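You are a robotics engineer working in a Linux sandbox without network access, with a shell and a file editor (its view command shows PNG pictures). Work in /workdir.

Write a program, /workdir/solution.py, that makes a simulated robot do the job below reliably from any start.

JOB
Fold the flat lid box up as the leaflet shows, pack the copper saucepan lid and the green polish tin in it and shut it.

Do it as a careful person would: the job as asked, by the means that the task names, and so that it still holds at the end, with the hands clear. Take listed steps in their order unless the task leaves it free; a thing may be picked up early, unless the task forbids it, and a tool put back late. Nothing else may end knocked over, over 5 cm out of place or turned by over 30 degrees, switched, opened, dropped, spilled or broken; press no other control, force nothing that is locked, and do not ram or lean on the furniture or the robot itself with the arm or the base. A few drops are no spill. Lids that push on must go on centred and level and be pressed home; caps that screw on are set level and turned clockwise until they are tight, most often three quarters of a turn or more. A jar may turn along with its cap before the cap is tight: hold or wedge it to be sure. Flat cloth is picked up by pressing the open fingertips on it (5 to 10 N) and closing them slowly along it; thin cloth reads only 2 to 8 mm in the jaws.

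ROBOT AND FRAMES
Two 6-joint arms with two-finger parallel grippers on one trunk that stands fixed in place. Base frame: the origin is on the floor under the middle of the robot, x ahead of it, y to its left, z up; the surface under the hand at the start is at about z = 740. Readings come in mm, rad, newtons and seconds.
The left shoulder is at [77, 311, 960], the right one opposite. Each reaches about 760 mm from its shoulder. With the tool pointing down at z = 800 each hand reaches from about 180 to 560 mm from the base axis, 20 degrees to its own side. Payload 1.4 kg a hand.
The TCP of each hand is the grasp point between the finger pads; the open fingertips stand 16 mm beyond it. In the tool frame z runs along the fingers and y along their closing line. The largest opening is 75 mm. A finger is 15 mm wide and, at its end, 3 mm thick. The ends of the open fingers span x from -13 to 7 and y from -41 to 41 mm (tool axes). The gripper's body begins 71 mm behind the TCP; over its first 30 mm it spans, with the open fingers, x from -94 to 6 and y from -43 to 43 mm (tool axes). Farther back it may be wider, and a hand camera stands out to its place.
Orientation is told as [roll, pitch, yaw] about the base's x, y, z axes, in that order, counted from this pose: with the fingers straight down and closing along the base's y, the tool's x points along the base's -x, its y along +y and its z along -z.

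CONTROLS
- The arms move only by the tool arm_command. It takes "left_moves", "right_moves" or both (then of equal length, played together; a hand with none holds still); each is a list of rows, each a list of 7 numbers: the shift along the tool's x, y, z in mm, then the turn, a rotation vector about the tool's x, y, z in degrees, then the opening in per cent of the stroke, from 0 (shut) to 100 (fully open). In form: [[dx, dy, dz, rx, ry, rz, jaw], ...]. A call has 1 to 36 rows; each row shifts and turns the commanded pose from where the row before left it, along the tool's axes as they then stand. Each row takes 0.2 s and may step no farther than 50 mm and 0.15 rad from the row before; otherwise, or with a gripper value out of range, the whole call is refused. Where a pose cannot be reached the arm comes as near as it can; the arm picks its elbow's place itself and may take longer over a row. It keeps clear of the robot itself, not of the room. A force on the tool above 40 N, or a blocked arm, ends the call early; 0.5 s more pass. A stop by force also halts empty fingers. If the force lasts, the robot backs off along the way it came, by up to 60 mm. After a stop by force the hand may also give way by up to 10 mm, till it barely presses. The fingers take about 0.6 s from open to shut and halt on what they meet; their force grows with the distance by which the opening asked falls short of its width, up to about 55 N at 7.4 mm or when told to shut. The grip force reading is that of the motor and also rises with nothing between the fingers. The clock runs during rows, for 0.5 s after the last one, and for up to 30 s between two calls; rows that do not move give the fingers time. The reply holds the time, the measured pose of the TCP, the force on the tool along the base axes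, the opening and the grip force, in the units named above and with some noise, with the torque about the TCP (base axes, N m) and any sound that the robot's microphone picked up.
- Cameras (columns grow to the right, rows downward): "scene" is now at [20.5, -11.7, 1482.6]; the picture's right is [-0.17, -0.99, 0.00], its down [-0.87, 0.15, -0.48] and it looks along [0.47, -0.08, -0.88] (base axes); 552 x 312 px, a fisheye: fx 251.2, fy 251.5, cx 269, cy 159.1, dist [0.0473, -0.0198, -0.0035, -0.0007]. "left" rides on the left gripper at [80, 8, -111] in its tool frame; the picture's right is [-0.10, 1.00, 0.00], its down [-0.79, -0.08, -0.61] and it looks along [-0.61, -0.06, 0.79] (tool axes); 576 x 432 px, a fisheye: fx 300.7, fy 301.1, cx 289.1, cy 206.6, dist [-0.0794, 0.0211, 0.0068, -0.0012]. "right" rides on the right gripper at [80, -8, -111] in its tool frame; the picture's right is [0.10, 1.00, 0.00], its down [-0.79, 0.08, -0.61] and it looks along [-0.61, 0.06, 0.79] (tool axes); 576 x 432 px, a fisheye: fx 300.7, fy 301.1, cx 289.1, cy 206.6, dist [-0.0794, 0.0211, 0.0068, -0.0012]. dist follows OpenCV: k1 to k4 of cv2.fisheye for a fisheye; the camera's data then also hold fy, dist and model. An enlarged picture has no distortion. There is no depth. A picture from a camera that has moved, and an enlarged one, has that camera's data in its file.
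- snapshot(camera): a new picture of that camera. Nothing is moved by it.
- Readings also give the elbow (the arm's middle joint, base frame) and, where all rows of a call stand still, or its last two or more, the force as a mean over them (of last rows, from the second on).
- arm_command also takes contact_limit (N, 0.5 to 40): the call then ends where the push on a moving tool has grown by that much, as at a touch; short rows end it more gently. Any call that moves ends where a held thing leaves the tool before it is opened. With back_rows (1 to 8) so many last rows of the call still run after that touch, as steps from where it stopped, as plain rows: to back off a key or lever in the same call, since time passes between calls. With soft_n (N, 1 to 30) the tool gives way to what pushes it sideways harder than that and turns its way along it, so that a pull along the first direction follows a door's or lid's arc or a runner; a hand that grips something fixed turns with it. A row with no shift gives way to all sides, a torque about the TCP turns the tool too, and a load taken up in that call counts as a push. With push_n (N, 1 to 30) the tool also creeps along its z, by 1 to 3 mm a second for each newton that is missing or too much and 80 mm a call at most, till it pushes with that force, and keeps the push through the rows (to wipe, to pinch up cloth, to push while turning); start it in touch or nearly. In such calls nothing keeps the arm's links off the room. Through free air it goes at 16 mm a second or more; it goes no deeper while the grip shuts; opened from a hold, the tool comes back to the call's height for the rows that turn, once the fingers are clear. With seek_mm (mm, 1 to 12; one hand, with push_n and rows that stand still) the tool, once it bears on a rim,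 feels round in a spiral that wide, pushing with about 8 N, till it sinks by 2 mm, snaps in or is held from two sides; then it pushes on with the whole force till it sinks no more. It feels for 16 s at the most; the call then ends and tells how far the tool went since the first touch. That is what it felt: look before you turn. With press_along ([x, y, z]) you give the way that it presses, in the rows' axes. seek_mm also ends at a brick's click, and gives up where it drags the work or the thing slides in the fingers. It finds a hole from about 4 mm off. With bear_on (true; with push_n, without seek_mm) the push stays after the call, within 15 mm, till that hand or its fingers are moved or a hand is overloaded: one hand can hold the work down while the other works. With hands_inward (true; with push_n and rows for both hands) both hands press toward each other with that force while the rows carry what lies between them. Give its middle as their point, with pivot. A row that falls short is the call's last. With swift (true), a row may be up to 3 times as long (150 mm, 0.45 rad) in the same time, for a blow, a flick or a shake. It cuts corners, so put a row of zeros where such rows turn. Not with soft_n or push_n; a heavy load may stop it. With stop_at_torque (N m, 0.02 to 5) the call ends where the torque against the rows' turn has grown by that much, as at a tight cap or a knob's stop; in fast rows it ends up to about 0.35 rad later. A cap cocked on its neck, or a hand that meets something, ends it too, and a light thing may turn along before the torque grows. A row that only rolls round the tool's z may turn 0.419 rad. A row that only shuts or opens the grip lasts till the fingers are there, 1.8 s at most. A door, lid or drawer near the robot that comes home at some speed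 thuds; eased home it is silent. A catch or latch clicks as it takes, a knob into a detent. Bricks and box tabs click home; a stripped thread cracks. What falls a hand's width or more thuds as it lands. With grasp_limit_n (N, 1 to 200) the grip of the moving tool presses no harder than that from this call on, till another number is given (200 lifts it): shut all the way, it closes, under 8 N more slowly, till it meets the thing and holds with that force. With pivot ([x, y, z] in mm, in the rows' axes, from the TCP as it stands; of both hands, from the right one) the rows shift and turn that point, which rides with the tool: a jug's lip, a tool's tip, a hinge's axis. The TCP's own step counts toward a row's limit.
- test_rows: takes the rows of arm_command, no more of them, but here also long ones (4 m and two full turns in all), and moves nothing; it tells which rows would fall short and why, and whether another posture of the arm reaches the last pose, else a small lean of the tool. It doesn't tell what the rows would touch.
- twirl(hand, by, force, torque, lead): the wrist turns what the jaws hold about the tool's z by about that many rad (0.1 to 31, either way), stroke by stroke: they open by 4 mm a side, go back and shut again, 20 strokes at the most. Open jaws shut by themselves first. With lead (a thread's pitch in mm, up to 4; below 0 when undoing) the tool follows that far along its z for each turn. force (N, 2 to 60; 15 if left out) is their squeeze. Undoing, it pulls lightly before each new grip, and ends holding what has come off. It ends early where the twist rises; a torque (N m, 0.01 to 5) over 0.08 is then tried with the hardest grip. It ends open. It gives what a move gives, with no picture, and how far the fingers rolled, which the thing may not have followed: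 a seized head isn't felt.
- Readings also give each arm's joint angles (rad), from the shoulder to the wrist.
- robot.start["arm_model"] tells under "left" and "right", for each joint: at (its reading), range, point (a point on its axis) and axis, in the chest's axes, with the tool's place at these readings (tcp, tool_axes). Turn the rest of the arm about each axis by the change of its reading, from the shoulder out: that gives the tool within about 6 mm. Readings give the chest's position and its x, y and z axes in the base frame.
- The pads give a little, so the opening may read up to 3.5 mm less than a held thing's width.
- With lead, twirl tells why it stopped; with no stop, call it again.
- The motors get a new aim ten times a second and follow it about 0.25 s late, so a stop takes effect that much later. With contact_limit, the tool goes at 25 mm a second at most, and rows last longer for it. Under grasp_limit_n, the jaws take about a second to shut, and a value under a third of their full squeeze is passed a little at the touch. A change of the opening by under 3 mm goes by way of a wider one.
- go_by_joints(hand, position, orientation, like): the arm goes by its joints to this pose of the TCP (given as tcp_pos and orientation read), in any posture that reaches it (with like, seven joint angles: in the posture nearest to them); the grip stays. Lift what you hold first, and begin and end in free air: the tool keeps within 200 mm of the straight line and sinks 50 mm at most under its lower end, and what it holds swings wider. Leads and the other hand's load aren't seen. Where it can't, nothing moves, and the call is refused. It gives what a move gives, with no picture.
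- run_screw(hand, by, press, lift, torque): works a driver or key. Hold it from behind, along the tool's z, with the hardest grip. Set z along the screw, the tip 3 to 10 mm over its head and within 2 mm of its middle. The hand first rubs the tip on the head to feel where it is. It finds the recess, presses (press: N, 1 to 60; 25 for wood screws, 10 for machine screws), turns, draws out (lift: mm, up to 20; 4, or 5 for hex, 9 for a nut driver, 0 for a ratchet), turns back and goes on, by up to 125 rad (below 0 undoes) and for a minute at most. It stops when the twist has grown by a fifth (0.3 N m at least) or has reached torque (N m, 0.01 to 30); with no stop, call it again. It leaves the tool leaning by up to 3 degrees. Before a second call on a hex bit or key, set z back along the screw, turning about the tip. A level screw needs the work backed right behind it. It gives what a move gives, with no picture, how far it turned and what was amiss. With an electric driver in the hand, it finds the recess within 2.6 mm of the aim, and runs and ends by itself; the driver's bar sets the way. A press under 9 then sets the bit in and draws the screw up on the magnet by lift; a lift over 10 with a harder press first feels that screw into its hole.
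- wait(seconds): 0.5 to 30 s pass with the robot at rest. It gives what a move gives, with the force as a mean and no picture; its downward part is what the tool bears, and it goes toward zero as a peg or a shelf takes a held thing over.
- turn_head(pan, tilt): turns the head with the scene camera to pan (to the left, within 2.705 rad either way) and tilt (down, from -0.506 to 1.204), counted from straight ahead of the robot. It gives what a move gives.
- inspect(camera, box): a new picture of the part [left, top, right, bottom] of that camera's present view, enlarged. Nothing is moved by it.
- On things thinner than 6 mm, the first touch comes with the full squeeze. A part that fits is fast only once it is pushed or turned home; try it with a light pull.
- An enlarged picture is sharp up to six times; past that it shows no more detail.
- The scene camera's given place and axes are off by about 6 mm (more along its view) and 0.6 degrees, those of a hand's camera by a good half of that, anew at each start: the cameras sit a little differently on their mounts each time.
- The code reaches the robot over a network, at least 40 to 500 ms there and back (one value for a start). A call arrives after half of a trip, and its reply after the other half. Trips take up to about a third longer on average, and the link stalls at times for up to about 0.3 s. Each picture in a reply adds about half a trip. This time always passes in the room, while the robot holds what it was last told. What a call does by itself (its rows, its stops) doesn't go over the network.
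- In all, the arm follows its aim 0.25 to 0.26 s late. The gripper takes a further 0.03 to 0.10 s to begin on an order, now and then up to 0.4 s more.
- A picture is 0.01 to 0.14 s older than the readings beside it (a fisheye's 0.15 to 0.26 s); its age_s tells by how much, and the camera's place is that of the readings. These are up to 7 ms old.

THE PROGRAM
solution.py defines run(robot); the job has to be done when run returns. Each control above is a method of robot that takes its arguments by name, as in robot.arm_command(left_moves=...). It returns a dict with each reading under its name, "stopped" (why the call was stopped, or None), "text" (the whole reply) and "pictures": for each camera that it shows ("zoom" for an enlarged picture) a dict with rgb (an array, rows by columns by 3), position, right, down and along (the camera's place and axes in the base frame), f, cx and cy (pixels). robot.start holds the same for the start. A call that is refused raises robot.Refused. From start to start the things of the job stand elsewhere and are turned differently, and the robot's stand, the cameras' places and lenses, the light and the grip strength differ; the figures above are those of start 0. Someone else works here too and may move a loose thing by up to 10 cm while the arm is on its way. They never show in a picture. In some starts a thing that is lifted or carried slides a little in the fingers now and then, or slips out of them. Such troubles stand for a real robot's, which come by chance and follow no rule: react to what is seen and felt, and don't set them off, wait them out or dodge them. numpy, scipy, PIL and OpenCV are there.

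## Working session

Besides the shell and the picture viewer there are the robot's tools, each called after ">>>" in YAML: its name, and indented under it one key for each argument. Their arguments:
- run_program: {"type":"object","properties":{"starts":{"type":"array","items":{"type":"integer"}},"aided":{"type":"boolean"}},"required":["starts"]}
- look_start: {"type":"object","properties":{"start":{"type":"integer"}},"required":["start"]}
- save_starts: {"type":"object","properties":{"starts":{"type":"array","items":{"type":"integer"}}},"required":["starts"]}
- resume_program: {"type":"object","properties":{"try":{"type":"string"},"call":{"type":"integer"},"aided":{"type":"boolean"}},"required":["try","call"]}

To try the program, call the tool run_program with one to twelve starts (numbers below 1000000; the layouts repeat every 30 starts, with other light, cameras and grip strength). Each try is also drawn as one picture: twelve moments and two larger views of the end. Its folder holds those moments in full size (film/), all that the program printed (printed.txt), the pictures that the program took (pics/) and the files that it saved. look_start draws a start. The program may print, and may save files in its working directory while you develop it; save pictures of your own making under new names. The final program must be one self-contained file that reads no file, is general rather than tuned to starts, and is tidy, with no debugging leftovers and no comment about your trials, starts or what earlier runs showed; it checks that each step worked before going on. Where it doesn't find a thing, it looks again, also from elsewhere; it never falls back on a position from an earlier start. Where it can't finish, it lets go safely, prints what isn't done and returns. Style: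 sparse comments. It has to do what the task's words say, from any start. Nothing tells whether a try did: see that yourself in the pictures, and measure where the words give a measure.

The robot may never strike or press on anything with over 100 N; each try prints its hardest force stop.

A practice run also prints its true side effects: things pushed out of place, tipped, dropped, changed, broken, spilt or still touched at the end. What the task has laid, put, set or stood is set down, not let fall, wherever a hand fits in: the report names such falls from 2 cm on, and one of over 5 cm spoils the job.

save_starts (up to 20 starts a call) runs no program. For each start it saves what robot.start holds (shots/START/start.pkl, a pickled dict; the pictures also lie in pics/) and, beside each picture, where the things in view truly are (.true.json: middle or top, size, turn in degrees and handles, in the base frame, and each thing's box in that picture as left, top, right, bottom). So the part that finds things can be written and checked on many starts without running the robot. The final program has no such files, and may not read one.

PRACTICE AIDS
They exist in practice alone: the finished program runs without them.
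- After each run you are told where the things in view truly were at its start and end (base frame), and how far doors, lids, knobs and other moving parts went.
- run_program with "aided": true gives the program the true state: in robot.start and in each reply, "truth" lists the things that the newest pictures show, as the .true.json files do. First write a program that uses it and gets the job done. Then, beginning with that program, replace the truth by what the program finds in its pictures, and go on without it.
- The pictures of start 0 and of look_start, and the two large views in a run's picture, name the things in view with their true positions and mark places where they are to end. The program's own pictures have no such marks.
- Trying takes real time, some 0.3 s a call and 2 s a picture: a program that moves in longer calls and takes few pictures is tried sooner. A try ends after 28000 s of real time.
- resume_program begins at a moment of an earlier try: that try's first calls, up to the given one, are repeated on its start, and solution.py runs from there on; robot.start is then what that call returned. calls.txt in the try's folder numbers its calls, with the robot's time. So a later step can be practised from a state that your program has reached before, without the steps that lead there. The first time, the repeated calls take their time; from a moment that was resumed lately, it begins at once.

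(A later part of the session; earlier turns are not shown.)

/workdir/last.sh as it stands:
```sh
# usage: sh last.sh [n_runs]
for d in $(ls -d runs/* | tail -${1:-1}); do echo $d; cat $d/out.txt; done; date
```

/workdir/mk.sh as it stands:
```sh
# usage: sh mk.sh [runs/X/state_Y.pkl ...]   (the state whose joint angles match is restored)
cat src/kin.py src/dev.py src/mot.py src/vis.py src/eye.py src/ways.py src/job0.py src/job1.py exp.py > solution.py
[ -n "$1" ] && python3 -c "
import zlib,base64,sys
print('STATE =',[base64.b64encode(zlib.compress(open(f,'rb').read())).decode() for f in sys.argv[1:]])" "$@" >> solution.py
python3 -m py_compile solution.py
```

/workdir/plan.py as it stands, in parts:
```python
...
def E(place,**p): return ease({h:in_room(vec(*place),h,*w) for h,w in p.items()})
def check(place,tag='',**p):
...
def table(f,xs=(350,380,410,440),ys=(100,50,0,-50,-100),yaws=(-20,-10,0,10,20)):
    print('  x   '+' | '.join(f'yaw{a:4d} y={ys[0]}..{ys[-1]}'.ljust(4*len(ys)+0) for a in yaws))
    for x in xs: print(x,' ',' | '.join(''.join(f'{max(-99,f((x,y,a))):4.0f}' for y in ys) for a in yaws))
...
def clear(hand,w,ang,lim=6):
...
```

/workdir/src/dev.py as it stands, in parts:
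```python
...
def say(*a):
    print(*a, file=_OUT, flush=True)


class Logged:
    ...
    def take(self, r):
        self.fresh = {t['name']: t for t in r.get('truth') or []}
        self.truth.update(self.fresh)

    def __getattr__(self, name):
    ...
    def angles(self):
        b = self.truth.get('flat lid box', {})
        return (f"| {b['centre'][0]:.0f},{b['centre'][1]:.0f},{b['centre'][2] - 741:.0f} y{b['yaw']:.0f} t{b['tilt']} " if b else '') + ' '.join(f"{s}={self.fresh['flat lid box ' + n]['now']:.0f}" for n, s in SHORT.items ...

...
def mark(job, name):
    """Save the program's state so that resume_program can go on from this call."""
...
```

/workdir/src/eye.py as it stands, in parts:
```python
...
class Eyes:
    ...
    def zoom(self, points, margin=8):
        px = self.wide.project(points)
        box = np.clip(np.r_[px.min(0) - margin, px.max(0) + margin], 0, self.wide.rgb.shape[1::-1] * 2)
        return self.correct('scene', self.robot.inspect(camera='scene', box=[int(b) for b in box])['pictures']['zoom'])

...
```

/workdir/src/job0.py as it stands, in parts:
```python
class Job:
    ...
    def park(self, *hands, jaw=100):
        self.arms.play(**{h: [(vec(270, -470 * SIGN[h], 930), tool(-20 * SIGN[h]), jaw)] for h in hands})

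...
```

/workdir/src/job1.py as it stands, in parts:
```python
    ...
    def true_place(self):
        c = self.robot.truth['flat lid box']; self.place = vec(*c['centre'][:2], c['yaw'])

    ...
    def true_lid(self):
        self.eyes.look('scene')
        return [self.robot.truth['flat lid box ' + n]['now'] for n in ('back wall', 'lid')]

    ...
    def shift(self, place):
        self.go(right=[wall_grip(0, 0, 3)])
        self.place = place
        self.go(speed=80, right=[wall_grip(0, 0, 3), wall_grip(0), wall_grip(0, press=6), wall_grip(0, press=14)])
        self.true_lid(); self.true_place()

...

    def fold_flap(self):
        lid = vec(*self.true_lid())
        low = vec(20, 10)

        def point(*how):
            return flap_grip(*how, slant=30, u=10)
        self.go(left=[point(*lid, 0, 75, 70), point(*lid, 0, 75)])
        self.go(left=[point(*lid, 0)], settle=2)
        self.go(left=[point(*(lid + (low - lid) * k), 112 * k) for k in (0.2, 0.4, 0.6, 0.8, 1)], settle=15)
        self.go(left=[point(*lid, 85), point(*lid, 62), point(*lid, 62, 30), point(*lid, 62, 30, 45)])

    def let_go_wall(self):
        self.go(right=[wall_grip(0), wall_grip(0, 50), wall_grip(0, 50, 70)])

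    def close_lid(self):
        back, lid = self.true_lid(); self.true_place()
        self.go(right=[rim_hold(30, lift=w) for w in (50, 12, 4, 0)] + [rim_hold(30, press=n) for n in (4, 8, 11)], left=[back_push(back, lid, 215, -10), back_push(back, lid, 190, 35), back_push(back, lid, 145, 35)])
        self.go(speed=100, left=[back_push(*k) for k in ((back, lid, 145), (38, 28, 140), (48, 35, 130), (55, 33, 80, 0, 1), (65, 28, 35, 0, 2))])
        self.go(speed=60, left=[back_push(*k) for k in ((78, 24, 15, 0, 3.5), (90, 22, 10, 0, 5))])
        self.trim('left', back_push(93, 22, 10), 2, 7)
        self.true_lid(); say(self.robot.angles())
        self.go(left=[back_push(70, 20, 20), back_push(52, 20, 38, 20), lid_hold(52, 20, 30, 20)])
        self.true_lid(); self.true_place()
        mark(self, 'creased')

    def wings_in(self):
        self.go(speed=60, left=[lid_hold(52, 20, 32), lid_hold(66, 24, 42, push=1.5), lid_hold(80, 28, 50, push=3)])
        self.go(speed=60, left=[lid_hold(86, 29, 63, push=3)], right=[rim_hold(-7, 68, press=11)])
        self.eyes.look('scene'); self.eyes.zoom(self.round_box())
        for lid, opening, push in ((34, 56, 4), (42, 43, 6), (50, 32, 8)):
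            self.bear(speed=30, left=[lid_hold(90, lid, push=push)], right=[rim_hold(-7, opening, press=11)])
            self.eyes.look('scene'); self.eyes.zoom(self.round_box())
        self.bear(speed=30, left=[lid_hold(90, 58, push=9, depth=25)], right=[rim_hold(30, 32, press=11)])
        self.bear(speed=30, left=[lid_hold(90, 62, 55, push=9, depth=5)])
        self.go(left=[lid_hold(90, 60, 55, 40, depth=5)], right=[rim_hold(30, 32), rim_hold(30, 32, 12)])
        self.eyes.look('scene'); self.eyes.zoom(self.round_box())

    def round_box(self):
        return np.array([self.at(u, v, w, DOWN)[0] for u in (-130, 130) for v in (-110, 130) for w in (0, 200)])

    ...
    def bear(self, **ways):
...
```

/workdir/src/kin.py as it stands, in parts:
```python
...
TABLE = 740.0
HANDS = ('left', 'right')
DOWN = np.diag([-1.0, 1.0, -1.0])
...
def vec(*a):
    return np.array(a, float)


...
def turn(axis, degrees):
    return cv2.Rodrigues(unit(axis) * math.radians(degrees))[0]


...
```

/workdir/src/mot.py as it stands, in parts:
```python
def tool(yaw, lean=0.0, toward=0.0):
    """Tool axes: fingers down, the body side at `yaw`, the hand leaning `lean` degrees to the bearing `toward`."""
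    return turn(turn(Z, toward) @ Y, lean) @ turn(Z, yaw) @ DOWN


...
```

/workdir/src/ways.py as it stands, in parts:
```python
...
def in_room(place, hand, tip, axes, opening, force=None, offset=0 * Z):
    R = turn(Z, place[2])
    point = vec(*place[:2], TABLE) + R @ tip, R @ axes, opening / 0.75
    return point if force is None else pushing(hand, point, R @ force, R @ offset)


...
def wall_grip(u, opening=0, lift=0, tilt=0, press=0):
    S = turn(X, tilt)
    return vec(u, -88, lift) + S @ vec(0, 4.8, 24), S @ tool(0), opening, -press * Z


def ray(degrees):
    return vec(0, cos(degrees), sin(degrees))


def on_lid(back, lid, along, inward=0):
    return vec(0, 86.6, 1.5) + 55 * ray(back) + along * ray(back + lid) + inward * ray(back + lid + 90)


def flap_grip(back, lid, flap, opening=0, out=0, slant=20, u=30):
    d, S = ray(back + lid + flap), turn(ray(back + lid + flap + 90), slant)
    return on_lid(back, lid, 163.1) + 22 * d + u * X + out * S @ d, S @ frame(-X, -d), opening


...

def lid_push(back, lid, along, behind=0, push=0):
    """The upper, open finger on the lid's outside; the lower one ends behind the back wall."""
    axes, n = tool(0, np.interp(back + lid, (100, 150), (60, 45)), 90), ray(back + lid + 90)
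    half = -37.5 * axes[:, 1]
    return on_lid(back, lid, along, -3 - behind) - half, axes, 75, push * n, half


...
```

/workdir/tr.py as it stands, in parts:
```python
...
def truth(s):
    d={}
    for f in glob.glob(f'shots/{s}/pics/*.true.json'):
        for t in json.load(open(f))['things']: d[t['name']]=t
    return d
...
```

```bash
cd /workdir && python3 - <<'E'
s=open('src/dev.py').read()
s=s.replace("""        self.truth.update(self.fresh)
""","""        t = self.fresh.get('flat lid box lid')
        if t and 'flat lid box back wall' not in self.fresh and 'flat lid box' in self.truth:
            b = self.fresh.get('flat lid box', self.truth['flat lid box']); c = turn(Z, -b['yaw']) @ (vec(*t['centre']) - vec(*b['centre'][:2], TABLE))
            self.fresh['flat lid box back wall'] = {'now': min(np.arange(-10, 100, 0.5), key=lambda k: np.linalg.norm(on_lid(k, t['now'], 81.5) - c))}
        self.truth.update(self.fresh)
""")
open('src/dev.py','w').write(s)
E
sh mk.sh runs/042_start21/state_carried.pkl
```

```text
(no output)
```

>>> resume_program:
  try: "042_start21"
  call: 178
  aided: true

```text
start 21: the program ran to its end; ended at 397 s after 41 calls; force stops 0; side effects: lid box front is still touched; lid box inner is still touched; picture: runs/045_start21/film.png
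truly, at the start (base frame, mm): flat lid box middle [379.0, -1.0, 741.0], turned -12.0 degrees; copper saucepan lid middle [353.0, 476.0, 755.0], turned -112.0 degrees; flat lid box inside top [380.0, 1.0, 743.0], turned -12.0 degrees; green polish tin middle [512.0, -229.0, 749.0], turned -179.0 degrees; flat lid box inner wall middle [344.0, -173.0, 741.0], turned to -0.0 degrees (shut 90.0, open 0.0); flat lid box wall top middle [350.0, -143.0, 741.0], turned to -0.0 degrees (shut 90.0, open 0.0); flat lid box left lid wing middle [309.0, 245.0, 741.0], turned to 0.0 degrees (shut 90.0, open 0.0); flat lid box lid flap middle [445.0, 320.0, 741.0], turned to 0.0 degrees (shut 90.0, open 0.0); flat lid box front wall middle [357.0, -113.0, 741.0], turned to -0.0 degrees (shut 90.0, open 0.0); flat lid box left front ear middle [230.0, -85.0, 741.0], turned to -0.0 degrees (shut 90.0, open 0.0); flat lid box right front ear middle [483.0, -137.0, 741.0], turned to -0.0 degrees (shut 90.0, open 0.0); flat lid box lid middle [424.0, 218.0, 741.0], turned to 0.0 degrees (shut 90.0, open 0.0); flat lid box left back ear middle [276.0, 135.0, 741.0], turned to 0.0 degrees (shut 90.0, open 0.0)
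truly, at the end (base frame, mm): flat lid box middle [418.0, -54.0, 741.0], turned 27.0 degrees; copper saucepan lid middle [347.0, 483.0, 755.0], turned -112.0 degrees; flat lid box inside top [418.0, -52.0, 743.0], turned 27.0 degrees; green polish tin middle [512.0, -229.0, 749.0], turned -179.0 degrees; flat lid box inner wall middle [455.0, -125.0, 770.0], turned to 93.8 degrees (shut 90.0, open 0.0); flat lid box front wall middle [457.0, -131.0, 769.0], turned to 89.9 degrees (shut 90.0, open 0.0); flat lid box wall top middle [456.0, -128.0, 797.0], turned to 86.7 degrees (shut 90.0, open 0.0); flat lid box left front ear middle [391.0, -161.0, 769.0], turned to 89.6 degrees (shut 90.0, open 0.0); flat lid box lid flap middle [332.0, 117.0, 938.0], turned to -3.9 degrees (shut 90.0, open 0.0); flat lid box right side middle [509.0, -8.0, 769.0], turned to 89.1 degrees (shut 90.0, open 0.0); flat lid box left side middle [327.0, -100.0, 769.0], turned to 89.1 degrees (shut 90.0, open 0.0); flat lid box left lid wing middle [268.0, 28.0, 848.0], turned to 88.3 degrees (shut 90.0, open 0.0); flat lid box right back ear middle [448.0, 50.0, 769.0], turned to 97.0 degrees (shut 90.0, open 0.0); flat lid box left back ear middle [316.0, -12.0, 769.0], turned to 90.0 degrees (shut 90.0, open 0.0); flat lid box lid middle [346.0, 90.0, 839.0], turned to 54.3 degrees (shut 90.0, open 0.0); flat lid box back wall middle [368.0, 47.0, 751.0], turned to 19.7 degrees (shut 90.0, open 0.0)
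truly, parts that move: flat lid box inner wall turns from 90 (shut) to 0 (open) degrees: -0 at the start, -0 to 93.9 on the way, 93.8 at the end; flat lid box wall top turns from 90 (shut) to 0 (open) degrees: -0 at the start, -0 to 87.4 on the way, 86.7 at the end; flat lid box left lid wing turns from 90 (shut) to 0 (open) degrees: 0 at the start, 0 to 152.8 on the way, 88.3 at the end; flat lid box lid flap turns from 90 (shut) to 0 (open) degrees: 0 at the start, -18.6 to 2.7 on the way, -3.9 at the end; flat lid box front wall turns from 90 (shut) to 0 (open) degrees: -0 at the start, -0 to 90.3 on the way, 89.9 at the end; flat lid box left front ear turns from 90 (shut) to 0 (open) degrees: -0 at the start, -0 to 89.9 on the way, 89.6 at the end; flat lid box right front ear turns from 90 (shut) to 0 (open) degrees: -0 at the start, -0 to 89.9 on the way, 89.6 at the end; flat lid box lid turns from 90 (shut) to 0 (open) degrees: 0 at the start, -1.1 to 106.4 on the way, 54.3 at the end
```

```bash
cd /workdir && sh last.sh
```

```text
runs/045_start21
180  l at [ 3.8 397.3 48.8] o74.4 g0 err [4 -4 6] F [-2 -5 6]  | 410,-16,0 y10 t0 S-=89 S+=89 FE-=90 FE+=90 BE-=90 BE+=97 FW=90 WT=87 IW=94
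181  r at [ 2.2 -87.2 26.3] o8.6 g55 err [-0 -4 -2] F [6 0 -2]  | 409,-24,27 t17 BW=-3
| 409,-24,27 y10 t17 S-=89 S+=89 FE-=90 FE+=90 BE-=90 BE+=97 FW=90 WT=87 IW=94 BW=-3 [356.0, 288.0, 852.0]
183  l at [ 3 329.5 42.3] o74.6 g0 err [1 -2 1] F [2 2 -0]  | BW=34
184  l at [ 3 284 114.9] o74.6 g0 err [2 1 -1] F [3 4 -3] r at [ 1.8 -85.5 23.7] o8.6 g55 err [-0 3 9] F [-4 -1 14]  | 408,-13,2 t1 BW=30 LID=14 FL=3
185  l at [ 1.9 83 146.9] o74.6 g0 err [1 -0 3] F [-4 2 0]  | 408,-13,1 BW=51 LID=62
| 408,-13,1 y10 t1 S-=89 S+=89 FE-=90 FE+=90 FW=90 WT=87 IW=94 BW=51 LID=62
187  l at [2.8 99.5 38.1] o74.6 g0 err [1 -3 4] F [1 4 -0]  | 408,-14,0 t0 BE-=90 BE+=97 BW=44 LID=106 FL=-3
| 408,-14,0 y10 t0 S+=89 FE-=90 FE+=90 BE-=90 BE+=97 FW=90 WT=87 IW=94 BW=44 LID=106 FL=-3
189  l at [ 3.4 248.9 181.1] o74.6 g0 err [2 -2 1] F [1 1 -3]  | S-=89 BW=21 LID=57
190  r at [ 1.9 -84.4 26.7] o8.6 g55 err [0 1 -0] F [3 2 -1]  | 408,-14,1
191  r at [ 0.5 -85.1 23.4] o8.6 g55 err [0 -0 11] F [7 1 16]  | 419,-53,0 y27 BW=22
== MARK stood call 192 time 351.5 | 419,-53,0 y27 t0 S-=89 S+=89 FE-=90 FE+=90 BE-=90 BE+=97 FW=90 WT=87 IW=94 BW=22 LID=57
| 419,-53,0 y27 t0 S-=89 S+=89 FE-=90 FE+=90 BE-=90 BE+=97 FW=90 WT=87 IW=94 BW=22 LID=57
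194  l at [136.4 181.9 246.6] o74.6 g0 err [1 -2 4] F [-6 4 -4]  | BW=21
195  l at [130.7 162.5 150.3] o74.6 g0 err [0 -1 5] F [-2 2 2]  | BW=22 LID=57
196  l at [131.4 162.9 149.3] o2.0 g55 err [1 -1 4] F [-1 1 0]  | LID=56
197  l at [123.6 140 153.3] o2.0 g55 err [1 -3 4] F [-7 7 -1]  | BW=20 LID=58 W+=37
198  l at [103.4 128.8 153.5] o2.0 g55 err [0 -3 2] F [7 -7 2]  | BW=16 LID=62 W+=78
199  l at [79.8 132.7 152.2] o2.0 g55 err [-1 -3 1] F [4 -6 1]  | LID=63 W+=118
200  l at [70.9 141.4 150.3] o2.0 g56 err [-1 -1 1] F [2 -5 1]  | BW=15 LID=62 W+=138
201  l at [67.5 146.7 148.1] o2.0 g55 err [-1 -1 -0] F [2 -5 3]  | BW=14 LID=64 W+=148 FL=-9
202  l at [64 151.4 147.4] o2.0 g55 err [-2 -1 0] F [1 -2 -0]  | LID=63 W+=157 FL=-19
| 419,-53,0 y27 t0 S-=89 S+=89 FE-=90 BE-=90 BE+=97 FW=90 WT=87 IW=94 BW=14 LID=63 W+=157 FL=-19
205  l at [98.2 144.6 253.1] o19.9 g0 err [-0 -2 3] F [-6 6 -3]  | BE-=90 BW=18 LID=57 W+=90 FL=-7
== MARK wing call 205 time 373.5 | 419,-53,0 y27 t0 S-=89 S+=89 FE-=90 BE-=90 BE+=97 FW=90 WT=87 IW=94 BW=18 LID=57 W+=90 FL=-7
| 419,-53,0 y27 t0 S-=89 S+=89 FE-=90 BE-=90 BE+=97 FW=90 WT=87 IW=94 BW=18 LID=57 W+=90 FL=-7
207  l at [-136.1 198.4 236.5] o74.9 g0 err [-1 -1 0] F [-1 -4 3]  | 419,-54,0
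208  l at [-127.3 171.4 141 ] o74.9 g0 err [2 -1 1] F [-1 1 2]  |
209  l at [-127.9 172 140.3] o2.0 g56 err [2 -1 0] F [0 0 0]  |
210  l at [-119.9 152.4 145.9] o2.0 g55 err [1 0 0] F [-4 -4 0]  | 418,-54,0 LID=56 W-=38
211  l at [-102.2 141.9 149.2] o2.0 g55 err [-1 1 1] F [-2 7 -2]  | BW=20 LID=55 W-=78
212  l at [-81 145.4 149 ] o2.0 g55 err [-2 1 2] F [-0 -2 -0]  | 418,-54,1 LID=54 W-=119
213  l at [-72.6 152.2 146.4] o2.0 g55 err [-2 0 1] F [1 -5 -1]  | 418,-54,0 BW=19 LID=55 W-=139
214  l at [-69.7 156.7 145.4] o2.2 g54 err [-2 0 1] F [1 -5 -0]  | 418,-54,1 BW=20 LID=54 W-=148 FL=-13
215  l at [-68.7 163.3 143.4] o2.3 g55 err [-3 1 1] F [-3 -3 0]  | 419,-54,0 BW=19 LID=53 W-=153 FL=-18
| 419,-54,0 y27 t0 S-=89 S+=89 FE-=90 BE-=90 FW=90 WT=87 IW=94 BW=19 LID=53 W-=153 W+=90 FL=-18
218  l at [-97.1 159.9 247.7] o20.0 g0 err [0 -2 1] F [-0 -1 -4]  | 418,-54,0 BW=20 LID=54 W-=88 FL=-4
== MARK end call 219 time 396.5 | 418,-54,0 y27 t0 S-=89 S+=89 FE-=90 BE-=90 BE+=97 FW=90 WT=87 IW=94 BW=20 LID=54 W-=88 FL=-4
real time 97.57643175125122 calls 219
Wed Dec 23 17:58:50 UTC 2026
```

```bash
cd /workdir
cat > f2.py <<'E'
exec(open('plan.py').read())
kw=dict(xs=(350,380,410,440),ys=(60,30,0,-30,-60),yaws=(-20,-10,0,10,27))
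for low in ((20,50),(8,35)):
 for slant,u in ((45,10),(30,10)):
  print(low,slant,u)
  table(lambda P:min(E(P,left=flap_grip(*k,slant=slant,u=u),right=wall_grip(0)) for k in ((20,52,0,75,45),(20,52,0),(*low,55),(*low,112),(20,50,62,30,45))),**kw)
E
python3 f2.py
```

```text
(20, 50) 45 10
  x   yaw -20 y=60..-60    | yaw -10 y=60..-60    | yaw   0 y=60..-60    | yaw  10 y=60..-60    | yaw  27 y=60..-60   
350    -33 -26 -19 -14 -10 |  -44 -49 -85 -99 -99 |  -86 -77 -82 -90 -99 |  -62 -70 -80 -91 -99 |  -66 -77 -88 -99 -99
380    -22 -15  -9  -2   4 |  -28 -25 -29 -48 -99 |  -99 -99 -98 -99 -99 |  -73 -80 -89 -99 -99 |  -75 -85 -98 -99 -99
410    -11  -5   1   8  14 |  -15 -11  -9 -10 -21 |  -48 -99 -99 -99 -99 |  -87 -92 -99 -99 -99 |  -85 -96 -99 -99 -99
440     -1   5  11  17  24 |   -4   1   5   8   8 |  -19 -35 -99 -99 -99 |  -99 -99 -99 -99 -99 |  -97 -99 -99 -99 -99
(20, 50) 30 10
  x   yaw -20 y=60..-60    | yaw -10 y=60..-60    | yaw   0 y=60..-60    | yaw  10 y=60..-60    | yaw  27 y=60..-60   
350    -39 -62 -99 -99 -99 |  -99 -96 -99 -99 -99 |  -78 -86 -96 -99 -99 |  -76 -86 -97 -99 -99 |  -79 -90 -99 -99 -99
380    -19 -23 -42 -99 -99 |  -99 -99 -99 -99 -99 |  -91 -98 -99 -99 -99 |  -87 -97 -99 -99 -99 |  -90 -99 -99 -99 -99
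410     -5  -4  -7 -23 -76 |  -80 -99 -99 -99 -99 |  -99 -99 -99 -99 -99 |  -99 -99 -99 -99 -99 |  -99 -99 -99 -99 -99
440      8  10  11   9  -3 |  -25 -85 -99 -99 -99 |  -99 -99 -99 -99 -99 |  -99 -99 -99 -99 -99 |  -99 -99 -99 -99 -99
(8, 35) 45 10
  x   yaw -20 y=60..-60    | yaw -10 y=60..-60    | yaw   0 y=60..-60    | yaw  10 y=60..-60    | yaw  27 y=60..-60   
350     47  55  56  56  55 |   44  53  46  41  37 |   21  21  21  21  21 |  -14 -14 -14 -14 -14 |  -35 -35 -35 -44 -57
380     60  68  75  67  61 |   56  59  51  45  41 |   45  39  35  33  27 |   14  14  14  14   1 |  -29 -29 -31 -43 -57
410     71  80  80  73  66 |   67  64  56  50  45 |   49  42  37  34  26 |   33  27  20  14   9 |   -7 -15 -28 -42 -58
440     57  73  81  77  71 |   42  58  61  55  49 |   26  42  41  37  27 |   10  25  19  11   5 |  -17 -12 -26 -42 -62
(8, 35) 30 10
  x   yaw -20 y=60..-60    | yaw -10 y=60..-60    | yaw   0 y=60..-60    | yaw  10 y=60..-60    | yaw  27 y=60..-60   
350     43  39  35  33  27 |   33  27  20  14   9 |   16  10   5   1  -5 |    3  -1  -6 -17 -30 |  -22 -30 -40 -51 -65
380     49  46  43  39  32 |   41  33  25  18  12 |   20  13   7   2  -4 |    5  -1  -7 -16 -30 |  -20 -30 -42 -54 -72
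410     54  52  49  44  37 |   47  38  30  23  17 |   25  17  11   5  -2 |    8   2  -6 -15 -33 |  -20 -32 -44 -60 -92
440     57  57  55  49  43 |   42  44  36  28  22 |   26  23  15   9   0 |   10   6  -2 -17 -40 |  -22 -35 -50 -72 -93
```

```bash
cd /workdir && python3 - <<'E'
s=open('src/ways.py').read()
a=s.index('def lid_push')
s=s[:a]+'''def lid_push(back, lid, along, opening, behind=0, push=0):
    """The upper finger on the lid's outside; the lower one ends behind the back wall."""
    axes, n = tool(0, np.interp(back + lid, (120, 160), (56, 44)), 90), ray(back + lid + 90)
    half = -opening / 2 * axes[:, 1]
    return on_lid(back, lid, along, -3 - behind) - half, axes, opening, push * n, half


def front_stop(away=0, lift=0, push=0):
    return vec(0, -90 - away, 40 + lift), tool(0, 50, -90), 0, push * Y


def flap_hold(gape, inset, above=0, push=0, roll=28):
    """One finger on top of the lid, the other on the flap."""
    axes = tool(0, roll - gape, -90)
    half = -37.5 * axes[:, 1]
    return on_lid(90, 90 - gape, 163.1 - inset, -1.4 - above) + half, axes, 75, push * Y, half
'''
open('src/ways.py','w').write(s)
E
cat > f2.py <<'E'
exec(open('plan.py').read())
A=lambda b,l,f=61:{'back':b,'lid':l,'wing+':90,'wing-':90,'flap':f,'back ear+':90,'back ear-':90}
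P=(400,-30,-8)
K=((20,48,45,20,50),(20,48,20,20,12),(20,48,20,20),(40,50,18,25),(60,52,18,35),(78,53,20,45),(90,56,30,55),(90,62,45,70),(90,66,52,75))
for k in K:
    check(P,str(k),left=lid_push(*k),right=front_stop()); w=lid_push(*k); print('     ',w[0]-w[4],clear('left',w,A(*k[:2]),3),'|',clear('right',front_stop(),A(*k[:2]),15))
for k in ((25,20,30),(25,30,2),(25,55),(25,78),(12,78),(6,78)):
    check(P,str(k),left=lid_push(*K[-1]),right=flap_hold(*k)); w=flap_hold(*k); print('     ',w[0]+w[4],[clear('right',w,A(90,90-k[0],f),3) for f in (61,105)])
E
python3 f2.py | cut -c1-190
```

```text
(20, 48, 45, 20, 50) l q[  3  60  79  57 145  19.] lim31 spare82 low28 minx369 r q[  6  38 119   7  42  21.] lim40 spare203 low40 minx297 gap293 ease66
      [ -0. 215.  26.]  | front/A(x-7,z13):4 front/B(x-7,z13):1 top/A(x-10,z6):14 top/B(x-10,z6):8 inner/B(x-3,z6):12
(20, 48, 20, 20, 12) l q[ -3  58  86  44 146   9.] lim32 spare98 low19 minx362 r q[  6  38 119   7  42  21.] lim40 spare203 low40 minx297 gap248 ease68
      [ -0. 171.  17.]  | front/A(x-7,z13):4 front/B(x-7,z13):1 top/A(x-10,z6):14 top/B(x-10,z6):8 inner/B(x-3,z6):12
(20, 48, 20, 20) l q[ -5  56  87  42 146   6.] lim32 spare102 low24 minx361 r q[  6  38 119   7  42  21.] lim40 spare203 low40 minx297 gap237 ease67
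      [ -0. 160.  21.] lid/A(x-7,z13):-0 | front/A(x-7,z13):4 front/B(x-7,z13):1 top/A(x-10,z6):14 top/B(x-10,z6):8 inner/B(x-3,z6):12
(40, 50, 18, 25) l q[ -7  53  89  40 146   3.] lim32 spare107 low41 minx359 r q[  6  38 119   7  42  21.] lim40 spare203 low40 minx297 gap221 ease67
      [ -0. 146.  34.] lid/A(x-7,z13):1 | front/A(x-7,z13):4 front/B(x-7,z13):1 top/A(x-10,z6):14 top/B(x-10,z6):8 inner/B(x-3,z6):12
(60, 52, 18, 35) l q[ -9  51  91  36 146  -2.] lim32 spare112 low53 minx356 r q[  6  38 119   7  42  21.] lim40 spare203 low40 minx297 gap201 ease67
      [ -0. 130.  38.] lid/A(x-7,z13):2 | front/A(x-7,z13):4 front/B(x-7,z13):1 top/A(x-10,z6):14 top/B(x-10,z6):8 inner/B(x-3,z6):12
(78, 53, 20, 45) l q[-12  49  92  33 142  -7.] lim36 spare115 low66 minx353 r q[  6  38 119   7  42  21.] lim40 spare203 low40 minx297 gap179 ease74
      [ -0. 114.  37.] lid/A(x-7,z13):3 | front/A(x-7,z13):4 front/B(x-7,z13):1 top/A(x-10,z6):14 top/B(x-10,z6):8 inner/B(x-3,z6):12
(90, 56, 30, 55) l q[-16  48  92  31 138 -12.] lim40 spare116 low80 minx349 r q[  6  38 119   7  42  21.] lim40 spare203 low40 minx297 gap156 ease84
      [ -0. 100.  35.]  | front/A(x-7,z13):4 front/B(x-7,z13):1 top/A(x-10,z6):14 top/B(x-10,z6):8 inner/B(x-3,z6):12
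(90, 62, 45, 70) l q[-18  47  92  31 136 -14.] lim43 spare115 low82 minx347 r q[  6  38 119   7  42  21.] lim40 spare203 low40 minx297 gap142 ease84
      [-0. 97. 30.]  | front/A(x-7,z13):4 front/B(x-7,z13):1 top/A(x-10,z6):14 top/B(x-10,z6):8 inner/B(x-3,z6):12
(90, 66, 52, 75) l q[-19  47  91  30 134 -15.] lim44 spare114 low83 minx346 r q[  6  38 119   7  42  21.] lim40 spare203 low40 minx297 gap134 ease84
      [-0. 93. 27.]  | front/A(x-7,z13):4 front/B(x-7,z13):1 top/A(x-10,z6):14 top/B(x-10,z6):8 inner/B(x-3,z6):12
(25, 20, 30) l q[-19  47  91  30 134 -15.] lim44 spare114 low83 minx346 r q[27 34 79 65 88 35.] lim23 spare82 low178 minx313 gap88 ease47
      [  -0. -105.  142.] ['', '']
(25, 30, 2) l q[-19  47  91  30 134 -15.] lim44 spare114 low83 minx346 r q[26 35 84 59 88 34.] lim29 spare95 low178 minx313 gap76 ease60
      [  -0. -107.  112.] ['', '']
(25, 55) l q[-19  47  91  30 134 -15.] lim44 spare114 low83 minx346 r q[29 38 81 58 88 37.] lim30 spare87 low178 minx316 gap51 ease41
      [ -0. -86. 100.] ['lid/B(x-7,z13):2 flap/A(x-10,z6):-1', 'lid/B(x-7,z13):2']
(25, 78) l q[-19  47  91  30 134 -15.] lim44 spare114 low83 minx346 r q[31 42 78 59 88 39.] lim29 spare78 low169 minx319 gap28 ease18
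      [ -0. -65.  90.] ['lid/B(x-7,z13):2 flap/A(x-23,z-14):-5', 'lid/B(x-7,z13):2 flap/A(x-7,z13):-3']
(12, 78) l q[-19  47  91  30 134 -15.] lim44 spare114 low83 minx346 r q[26 37 94 39 77 35.] lim49 spare122 low132 minx314 gap33 ease23
      [ -0. -68.  55.] ['lid/B(x-7,z13):2 flap/A(x-23,z-14):-5', 'lid/B(x-7,z13):2 flap/A(x-7,z13):-3']
(6, 78) l q[-19  47  91  30 134 -15.] lim44 spare114 low83 minx346 r q[ 24  37 100  31  71  34.] lim57 spare140 low113 minx312 gap36 ease26
      [ -0. -67.  39.] ['front/A(x-23,z-14):1 top/A(x-15,z-3):-3 inner/A(x-6,z-3):-4 lid/B(x-7,z13):2 flap/A(x-23,z-14):-5', 'front/A(x-23,z-14):1 top/A(x-15,z-3):-3 inner/A(x-6,z-3):-4 lid/
```

```bash
cd /workdir && python3 - <<'E'
s=open('src/job1.py').read()
a=s.index('    def fold_flap'); b=s.index('    def round_box')
s=s[:a]+'''    def fold_flap(self):
        lid = vec(*self.true_lid())
        low = vec(8, 35)

        def point(*how):
            return flap_grip(*how, slant=42, u=10)
        self.go(left=[point(*lid, 0, 75, 80)])
        self.go(left=[point(*lid, 0, 75)])
        self.go(left=[point(*lid, 0)], settle=2)
        self.bear(left=[point(*(lid + (low - lid) * min(1, 2 * k)), 110 * k) for k in (0.2, 0.4, 0.6, 0.8, 1)], settle=15)
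        self.bear(left=[point(*low, 85), point(*(lid + low) / 2, 62), point(*lid, 60), point(*lid, 60, 30), point(*lid, 60, 30, 50)])

    def let_go_wall(self):
        self.go(right=[wall_grip(0), wall_grip(0, 50), wall_grip(0, 50, 70)])

    def close_lid(self):
        back, lid = self.true_lid(); self.true_place(); say(self.robot.angles())
        self.go(right=[front_stop(30, 60), front_stop(30), front_stop(2)], left=[lid_push(back, lid, 120, 20, 70), lid_push(back, lid, 45, 20, 50), lid_push(back, lid, 25, 20, 12)])
        self.go(speed=70, left=[lid_push(back, lid, 22, 20), lid_push(40, lid + 2, 18, 25, 0, 2), lid_push(60, 52, 18, 35, 0, 3.5)], right=[front_stop(push=n) for n in (0, 1.5, 3)])
        self.true_lid()
        self.go(speed=50, left=[lid_push(78, 53, 20, 45, 0, 4.5), lid_push(90, 56, 30, 55, 0, 5)], right=[front_stop(push=4)])
        self.true_lid(); self.eyes.zoom(self.round_box())
        self.go(speed=50, left=[lid_push(90, 62, 45, 70, 0, 5), lid_push(90, 66, 52, 75, 0, 5)], right=[front_stop(push=2)], settle=5)
        self.true_lid(); self.eyes.zoom(self.round_box())
        self.go(right=[front_stop(40), front_stop(70, 70), flap_hold(25, 20, 40)])
        self.true_lid(); self.true_place()
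        mark(self, 'ajar')

    def tuck_flap(self):
        self.go(speed=60, right=[flap_hold(25, 30, 2), flap_hold(25, 55, push=3)])
        self.go(speed=40, right=[flap_hold(25, 78, push=6)], left=[lid_push(90, 66, 52, 75)[:3] + (-5 * Y,)], settle=5)
        self.true_lid(); self.eyes.zoom(self.round_box())
        self.bear(speed=40, right=[flap_hold(18, 78, push=6)])
        self.bear(speed=40, right=[flap_hold(11, 78, push=6)])
        self.true_lid(); self.eyes.zoom(self.round_box()); self.robot.snapshot(camera='right')

'''+s[b:]
open('src/job1.py','w').write(s)
E
cat > exp.py <<'E'


def go(job, a, robot):
    job.true_place()
    job.shift(vec(400, -15, -8))
    job.fold_flap()
    job.let_go_wall()
    job.park('left')
    mark(job, 'flap')
    job.close_lid()
    job.tuck_flap()
E
cat > f2.py <<'E'
exec(open('plan.py').read())
P=(400,-15,-8)
for k in ((20,54,0,75,80),(20,54,0),(8,35,110),(8,35,85),(20,54,60),(20,54,60,30,50)): w=flap_grip(*k,slant=42,u=10); check(P,str(k),left=w,right=wall_grip(0)); print(in_room(vec(*P),'left',*w)[0], clear('left',w,{'back':k[0],'lid':k[1],'wing+':90,'wing-':90,'flap':k[2]},3))
check(P,left=lid_push(20,50,120,20,70))
E
python3 f2.py | cut -c1-150
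```

```text
(20, 54, 0, 75, 80) l q[-11 -17 122  31 100 -13.] lim53 spare212 low178 minx239 r q[28 44 90 45 90 36.] lim43 spare111 low103 minx312 gap217 ease89
[386. 195. 995.] 
(20, 54, 0) l q[-14  -2 123  15  98 -15.] lim52 spare217 low178 minx290 r q[28 44 90 45 90 36.] lim43 spare111 low103 minx312 gap189 ease89
[436. 171. 938.] flap/A(x-4,z13):-1 flap/B(x-2,z-3):-1
(8, 35, 110) l q[-38  27 127 -10  25  21.] lim23 spare231 low103 minx288 r q[28 44 90 45 90 36.] lim43 spare111 low103 minx312 gap85 ease48
[443. 222. 870.] flap/A(x3,z-3):-1 flap/B(x-7,z13):-1
(8, 35, 85) l q[-30  13 128   2  48   8.] lim46 spare237 low156 minx291 r q[28 44 90 45 90 36.] lim43 spare111 low103 minx312 gap134 ease89
[444. 228. 878.] flap/A(x4,z6):-1 flap/B(x-1,z13):-1
(20, 54, 60) l q[-43  18 107  30  36  -5.] lim34 spare162 low178 minx279 r q[28 44 90 45 90 36.] lim43 spare111 low103 minx312 gap50 ease40
[433. 150. 933.] flap/A(x-7,z13):-1 flap/B(x-11,z-3):-1
(20, 54, 60, 30, 50) l q[-50  16 103  45  34 -15.] lim32 spare147 low178 minx243 r q[28 44 90 45 90 36.] lim43 spare111 low103 minx312 gap41 ease31
[397. 129. 960.] 
 l q[ 10  58  67  80 142  31.] lim8 spare55 low94 minx375 ease17
```

```bash
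cd /workdir && sed -i 's/point(\*lid, 60, 30), point(\*lid, 60, 30, 50)\])/point(*lid, 60, 30), point(*lid, 60, 30, 55), point(*lid, 0, 30, 90)])/' src/job1.py && sh mk.sh runs/045_start21/state_end.pkl
```

```text
(no output)
```

>>> resume_program:
  try: "045_start21"
  call: 219
  aided: true

```text
start 21: the program ran to its end; ended at 443 s after 33 calls; force stops 0; side effects: lid box back is still touched; lid box lid is still touched; lid box flap is still touched; picture: runs/046_start21/film.png
truly, at the start (base frame, mm): flat lid box middle [379.0, -1.0, 741.0], turned -12.0 degrees; copper saucepan lid middle [353.0, 476.0, 755.0], turned -112.0 degrees; flat lid box inside top [380.0, 1.0, 743.0], turned -12.0 degrees; green polish tin middle [512.0, -229.0, 749.0], turned -179.0 degrees; flat lid box inner wall middle [344.0, -173.0, 741.0], turned to -0.0 degrees (shut 90.0, open 0.0); flat lid box wall top middle [350.0, -143.0, 741.0], turned to -0.0 degrees (shut 90.0, open 0.0); flat lid box left lid wing middle [309.0, 245.0, 741.0], turned to 0.0 degrees (shut 90.0, open 0.0); flat lid box lid flap middle [445.0, 320.0, 741.0], turned to 0.0 degrees (shut 90.0, open 0.0); flat lid box front wall middle [357.0, -113.0, 741.0], turned to -0.0 degrees (shut 90.0, open 0.0); flat lid box left front ear middle [230.0, -85.0, 741.0], turned to -0.0 degrees (shut 90.0, open 0.0); flat lid box right front ear middle [483.0, -137.0, 741.0], turned to -0.0 degrees (shut 90.0, open 0.0); flat lid box lid middle [424.0, 218.0, 741.0], turned to 0.0 degrees (shut 90.0, open 0.0); flat lid box left back ear middle [276.0, 135.0, 741.0], turned to 0.0 degrees (shut 90.0, open 0.0)
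truly, at the end (base frame, mm): flat lid box middle [398.0, -4.0, 741.0], turned -9.0 degrees; copper saucepan lid middle [347.0, 483.0, 755.0], turned -112.0 degrees; flat lid box inside top [398.0, -2.0, 743.0], turned -9.0 degrees; green polish tin middle [512.0, -229.0, 749.0], turned -179.0 degrees; flat lid box back wall middle [411.0, 83.0, 769.0], turned to 87.5 degrees (shut 90.0, open 0.0); flat lid box wall top middle [386.0, -87.0, 797.0], turned to 85.2 degrees (shut 90.0, open 0.0); flat lid box lid middle [399.0, 3.0, 798.0], turned to 91.4 degrees (shut 90.0, open 0.0); flat lid box lid flap middle [384.0, -100.0, 801.0], turned to -2.8 degrees (shut 90.0, open 0.0); flat lid box inner wall middle [386.0, -83.0, 770.0], turned to 94.0 degrees (shut 90.0, open 0.0); flat lid box front wall middle [385.0, -90.0, 769.0], turned to 89.5 degrees (shut 90.0, open 0.0); flat lid box right back ear middle [482.0, 68.0, 769.0], turned to 89.4 degrees (shut 90.0, open 0.0); flat lid box left back ear middle [339.0, 89.0, 769.0], turned to 89.4 degrees (shut 90.0, open 0.0); flat lid box right front ear middle [457.0, -97.0, 769.0], turned to 89.6 degrees (shut 90.0, open 0.0); flat lid box left front ear middle [314.0, -76.0, 769.0], turned to 89.6 degrees (shut 90.0, open 0.0); flat lid box right lid wing middle [495.0, -15.0, 777.0], turned to 88.7 degrees (shut 90.0, open 0.0); flat lid box left lid wing middle [302.0, 14.0, 777.0], turned to 88.0 degrees (shut 90.0, open 0.0)
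truly, parts that move: flat lid box inner wall turns from 90 (shut) to 0 (open) degrees: -0 at the start, -0 to 94 on the way, 94 at the end; flat lid box wall top turns from 90 (shut) to 0 (open) degrees: -0 at the start, -0 to 87.1 on the way, 85.2 at the end; flat lid box left lid wing turns from 90 (shut) to 0 (open) degrees: 0 at the start, 0 to 152.8 on the way, 88 at the end; flat lid box lid flap turns from 90 (shut) to 0 (open) degrees: 0 at the start, -18.6 to 107.1 on the way, -2.8 at the end; flat lid box front wall turns from 90 (shut) to 0 (open) degrees: -0 at the start, -0 to 90.4 on the way, 89.5 at the end; flat lid box left front ear turns from 90 (shut) to 0 (open) degrees: -0 at the start, -0 to 90 on the way, 89.6 at the end; flat lid box right front ear turns from 90 (shut) to 0 (open) degrees: -0 at the start, -0 to 90 on the way, 89.6 at the end; flat lid box lid turns from 90 (shut) to 0 (open) degrees: 0 at the start, -1.1 to 106.4 on the way, 91.4 at the end
```

```bash
cd /workdir && sh last.sh
```

```text
runs/046_start21
221  r at [ 1.3 -84 26.7] o8.6 g55 err [1 -1 -0] F [6 -1 -2]  | 418,-54,1 y27 t0 S-=89 S+=89 FE-=90 FE+=90 BE-=90 BE+=97 FW=90 WT=87 IW=94 BW=20 LID=54 W-=88 FL=-4
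222  r at [ 1.9 -85.7 23.7] o8.6 g55 err [0 3 9] F [4 3 18]  | 399,-14,0 y-7
225  l at [-42.9 205.4 256.5] o75.0 g0 err [1 -0 1] F [2 -1 3]  | LID=54
226  l at [ 9.4 188.6 197.7] o75.0 g0 err [-1 -1 -0] F [-2 1 1]  |
227  l at [10.5 188.5 198 ] o2.2 g55 err [1 -1 0] F [-1 0 1]  |
228  l at [ 6.9 237 128.7] o2.2 g56 err [2 -4 -2] F [-6 1 2]  | 400,-14,0 y-8 LID=44 FL=107
229  l at [-54.6 204.9 261.6] o30.1 g0 err [0 -1 -1] F [4 -1 2]  | 400,-13,1 BE-=90 BW=12 LID=56 FL=58
230  r at [-1.1 -84.7 92.3] o49.7 g0 err [-2 -0 -2] F [2 1 -3]  | 400,-13,0 WT=86
== MARK flap call 231 time 422.6 | 400,-13,0 y-8 t0 S-=89 S+=89 FE-=90 FE+=90 BE-=90 BE+=97 FW=90 WT=86 IW=94 BW=11 LID=56 W-=88
| 400,-13,0 y-8 t0 S-=89 S+=89 FE-=90 FE+=90 BE-=90 BE+=97 FW=90 WT=86 IW=94 BW=11 LID=56 W+=90
233  l at [ 2.2 168.4 21 ] o19.8 g0 err [2 -1 -0] F [5 3 -3] r at [ 0.1 -93.8 42.1] o0.0 g38 err [0 -2 2] F [-3 -1 2]  | BW=11 W+=90
234  l at [ 2.8 122.1 49.9] o35.0 g0 err [4 4 -3] F [5 8 -2] r at [-0.8 -89.9 41.7] o0.0 g39 err [0 -5 -2] F [-1 -5 2]  | 400,-14,2 t1 BE-=96 WT=85 BW=46 LID=70 W-=87
236  l at [1.8 80 49.4] o55.4 g0 err [1 -2 1] F [-2 2 -0] r at [ 0.2 -91 42.2] o0.0 g38 err [-0 -5 -3] F [-1 -2 1]  | 399,-11,0 t0 S-=89 BE-=90 BE+=91 BW=86 LID=72 W-=88 FL=58
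239  l at [1.8 67.2 47.1] o75.0 g0 err [1 -2 2] F [-1 1 0] r at [ 1.4 -91.1 42 ] o0.0 g39 err [1 -2 -0] F [-3 0 1]  | BE-=89 BE+=89 LID=78 W+=90
242  r at [ 1.7 -65.7 152.1] o74.6 g0 err [0 -1 -0] F [-6 -4 -2]  | S-=89
== MARK ajar call 243 time 435.0 | 399,-11,0 y-8 t0 S-=89 S+=89 FE+=90 BE-=89 BE+=89 FW=90 WT=85 IW=94 BW=86 LID=78 W-=88 W+=90 FL=58
244  r at [ 1 -39.9 104.9] o74.6 g0 err [1 -2 2] F [-6 -5 -0] gap48 | FE-=90 LID=77
245  l at [2.3 58.8 55 ] o75.0 g0 err [3 7 -6] F [-3 3 -2] r at [-0.3 -28.8 95.7] o74.9 g2 err [-3 -17 0] F [-1 -4 2] gap3 | 398,-5,2 y-9 t1 BW=87 LID=82 W+=89 FL=60
248  r at [-1.4 -34.4 80.9] o74.9 g2 err [-4 -18 -3] F [4 -1 2] gap3 | 398,-4,0 t0 LID=87 FL=47
249  r at [-1.4 -35.3 72.9] o74.6 g1 err [-4 -16 2] F [3 -3 14] gap7 | FW=89 BW=88 LID=91
== MARK end call 252 time 442.3 | 398,-4,0 y-9 t0 FE-=90 FE+=90 BE-=89 BE+=89 FW=89 WT=85 IW=94 BW=88 LID=91 W-=88 W+=89 FL=-3
real time 49.33411884307861 calls 252
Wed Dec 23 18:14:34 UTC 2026
```

```bash
cd /workdir && python3 - <<'E'
s=open('src/ways.py').read()
a=s.index('def flap_hold')
s=s[:a]+'''def back_stop(away=0, lift=0, push=0):
    axes = tool(0, 10, 90)
    half = -37.5 * axes[:, 1]
    return vec(0, 92 + away, 36 + lift) - half, axes, 75, -push * Y, half + 20 * Z


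def flap_hold(gape, inset, roll=26, above=0, push=0, press=0):
    """One finger on top of the lid, the other on the flap."""
    axes = tool(0, roll - gape, -90)
    half = -37.5 * axes[:, 1]
    return on_lid(90, 90 - gape, 163.1 - inset, -1.4 - above) + half, axes, 75, push * Y - press * Z, -half if press else half
'''
open('src/ways.py','w').write(s)
s=open('src/job1.py').read()
a=s.index('    def tuck_flap'); b=s.index('    def round_box')
s=s[:a]+'''    def tuck_flap(self):
        self.go(speed=80, right=[flap_hold(25, 22)])
        self.go(speed=120, left=[lid_push(90, 62, 25, 75, 15), back_stop(8, 45), back_stop(8), back_stop(1)])
        self.true_lid(); say(self.robot.angles())
        self.go(speed=50, right=[flap_hold(25, 55, push=3)], left=[back_stop(push=3)])
        self.go(speed=50, right=[flap_hold(25, 83, push=8)], left=[back_stop(push=8)], settle=2)
        self.true_lid(); self.eyes.zoom(self.round_box())
        self.bear(speed=40, right=[flap_hold(18, 83, push=8)])
        self.bear(speed=40, right=[flap_hold(11, 83, push=8)])
        self.true_lid(); self.eyes.zoom(self.round_box()); self.robot.snapshot(camera='right')
        self.bear(speed=40, right=[flap_hold(9, 74, 18, push=2, press=2)], left=[back_stop(push=2)])
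        self.bear(speed=40, right=[flap_hold(5, 65, 6, press=5)], left=[back_stop()])
        self.bear(speed=40, right=[flap_hold(0, 50, -8, press=12)], settle=15)
        self.bear(speed=60, right=[flap_hold(0, 50, -8, 10), flap_hold(0, 50, -8, 80)], left=[back_stop(10), back_stop(20, 80)])
        self.park(*HANDS)
        self.robot.wait(seconds=10)
        self.true_lid(); self.eyes.zoom(self.round_box()); say(self.robot.angles())

'''+s[b:]
s=s.replace("flap_hold(25, 20, 40)])","flap_hold(25, 20, above=40)])")
open('src/job1.py','w').write(s)
E
cat > exp.py <<'E'


def go(job, a, robot):
    job.true_place()
    job.tuck_flap()
E
cat > f2.py <<'E'
exec(open('plan.py').read())
A=lambda b,l,f=61:{'back':b,'lid':l,'wing+':90,'wing-':90,'flap':f,'back ear+':90,'back ear-':90}
P=(400,-11,-8)
print(clear('left',back_stop(),A(90,65)))
for k,f in (((25,22),60),((25,55),75),((25,83),115),((11,83),115),((9,74,18),104),((5,65,6),97),((0,50,-8),90)):
    check(P,str(k),left=back_stop(),right=flap_hold(*k)); w=flap_hold(*k); print('     ',w[0]+w[4],clear('right',w,A(90,90-k[0],f),3))
E
python3 f2.py | cut -c1-190;  sh mk.sh runs/046_start21/state_ajar.pkl
```

```text
back/A(x-15,z-3):-1 lid/A(x-15,z-3):-1
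(25, 22) l q[-21  46  86  46 100 -13.] lim42 spare99 low102 minx345 r q[29 37 81 62 89 37.] lim26 spare85 low178 minx312 gap117 ease54
      [  -0. -116.  116.] lid/B(x-7,z13):2
(25, 55) l q[-21  46  86  46 100 -13.] lim42 spare99 low102 minx345 r q[32 42 75 62 89 40.] lim26 spare73 low178 minx317 gap84 ease54
      [ -0. -86. 102.] lid/B(x-7,z13):2
(25, 83) l q[-21  46  86  46 100 -13.] lim42 spare99 low102 minx345 r q[34 47 70 63 89 42.] lim25 spare60 low169 minx320 gap57 ease47
      [ -0. -60.  90.] lid/A(x-23,z-14):0 lid/B(x-7,z13):2 flap/A(x-7,z13):-2
(11, 83) l q[-21  46  86  46 100 -13.] lim42 spare99 low102 minx345 r q[29 40 90 41 78 38.] lim47 spare110 low131 minx315 gap70 ease60
      [ -0. -64.  54.] lid/A(x-23,z-14):0 lid/B(x-7,z13):2 flap/A(x-7,z13):-2
(9, 74, 18) l q[-21  46  86  46 100 -13.] lim42 spare99 low102 minx345 r q[30 41 86 47 83 38.] lim41 spare99 low139 minx315 gap75 ease65
      [ -0. -75.  60.] lid/B(x-7,z13):2 flap/A(x-7,z13):1
(5, 65, 6) l q[-21  46  86  46 100 -13.] lim42 spare99 low102 minx345 r q[32 44 80 55 89 40.] lim33 spare83 low144 minx317 gap75 ease65
      [ -0. -86.  65.] lid/B(x-7,z13):1
(0, 50, -8) l q[-21  46  86  46 100 -13.] lim42 spare99 low102 minx345 r q[33 48 73 64 96 41.] lim24 spare68 low137 minx317 gap68 ease51
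      [  -0. -101.   68.] lid/B(x-7,z13):1
```

>>> resume_program:
  try: "046_start21"
  call: 243
  aided: true

```text
start 21: the program ran to its end; ended at 470 s after 21 calls; force stops 0; side effects: none; picture: runs/047_start21/film.png
truly, at the start (base frame, mm): flat lid box middle [379.0, -1.0, 741.0], turned -12.0 degrees; copper saucepan lid middle [353.0, 476.0, 755.0], turned -112.0 degrees; flat lid box inside top [380.0, 1.0, 743.0], turned -12.0 degrees; green polish tin middle [512.0, -229.0, 749.0], turned -179.0 degrees; flat lid box inner wall middle [344.0, -173.0, 741.0], turned to -0.0 degrees (shut 90.0, open 0.0); flat lid box wall top middle [350.0, -143.0, 741.0], turned to -0.0 degrees (shut 90.0, open 0.0); flat lid box left lid wing middle [309.0, 245.0, 741.0], turned to 0.0 degrees (shut 90.0, open 0.0); flat lid box lid flap middle [445.0, 320.0, 741.0], turned to 0.0 degrees (shut 90.0, open 0.0); flat lid box front wall middle [357.0, -113.0, 741.0], turned to -0.0 degrees (shut 90.0, open 0.0); flat lid box left front ear middle [230.0, -85.0, 741.0], turned to -0.0 degrees (shut 90.0, open 0.0); flat lid box right front ear middle [483.0, -137.0, 741.0], turned to -0.0 degrees (shut 90.0, open 0.0); flat lid box lid middle [424.0, 218.0, 741.0], turned to 0.0 degrees (shut 90.0, open 0.0); flat lid box left back ear middle [276.0, 135.0, 741.0], turned to 0.0 degrees (shut 90.0, open 0.0)
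truly, at the end (base frame, mm): flat lid box middle [401.0, -38.0, 741.0], turned -7.0 degrees; copper saucepan lid middle [347.0, 483.0, 755.0], turned -112.0 degrees; flat lid box inside top [401.0, -37.0, 743.0], turned -7.0 degrees; green polish tin middle [512.0, -229.0, 749.0], turned -179.0 degrees; flat lid box lid flap middle [391.0, -117.0, 868.0], turned to 21.1 degrees (shut 90.0, open 0.0); flat lid box wall top middle [390.0, -121.0, 797.0], turned to 85.2 degrees (shut 90.0, open 0.0); flat lid box left front ear middle [318.0, -112.0, 769.0], turned to 89.6 degrees (shut 90.0, open 0.0); flat lid box front wall middle [390.0, -124.0, 769.0], turned to 89.5 degrees (shut 90.0, open 0.0); flat lid box inner wall middle [391.0, -117.0, 770.0], turned to 94.0 degrees (shut 90.0, open 0.0)
truly, parts that move: flat lid box inner wall turns from 90 (shut) to 0 (open) degrees: -0 at the start, -0 to 94 on the way, 94 at the end; flat lid box wall top turns from 90 (shut) to 0 (open) degrees: -0 at the start, -0 to 86.7 on the way, 85.2 at the end; flat lid box left lid wing turns from 90 (shut) to 0 (open) degrees: 0 at the start, 0 to 88.3 on the way, 88 at the end; flat lid box lid flap turns from 90 (shut) to 0 (open) degrees: 0 at the start, -3.9 to 107.1 on the way, 21.1 at the end; flat lid box front wall turns from 90 (shut) to 0 (open) degrees: -0 at the start, -0 to 90.4 on the way, 89.5 at the end; flat lid box left front ear turns from 90 (shut) to 0 (open) degrees: -0 at the start, -0 to 90 on the way, 89.6 at the end; flat lid box right front ear turns from 90 (shut) to 0 (open) degrees: -0 at the start, -0 to -0 on the way, -0 at the end; flat lid box lid turns from 90 (shut) to 0 (open) degrees: 0 at the start, 0 to 91.1 on the way, 69.7 at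 the end
```

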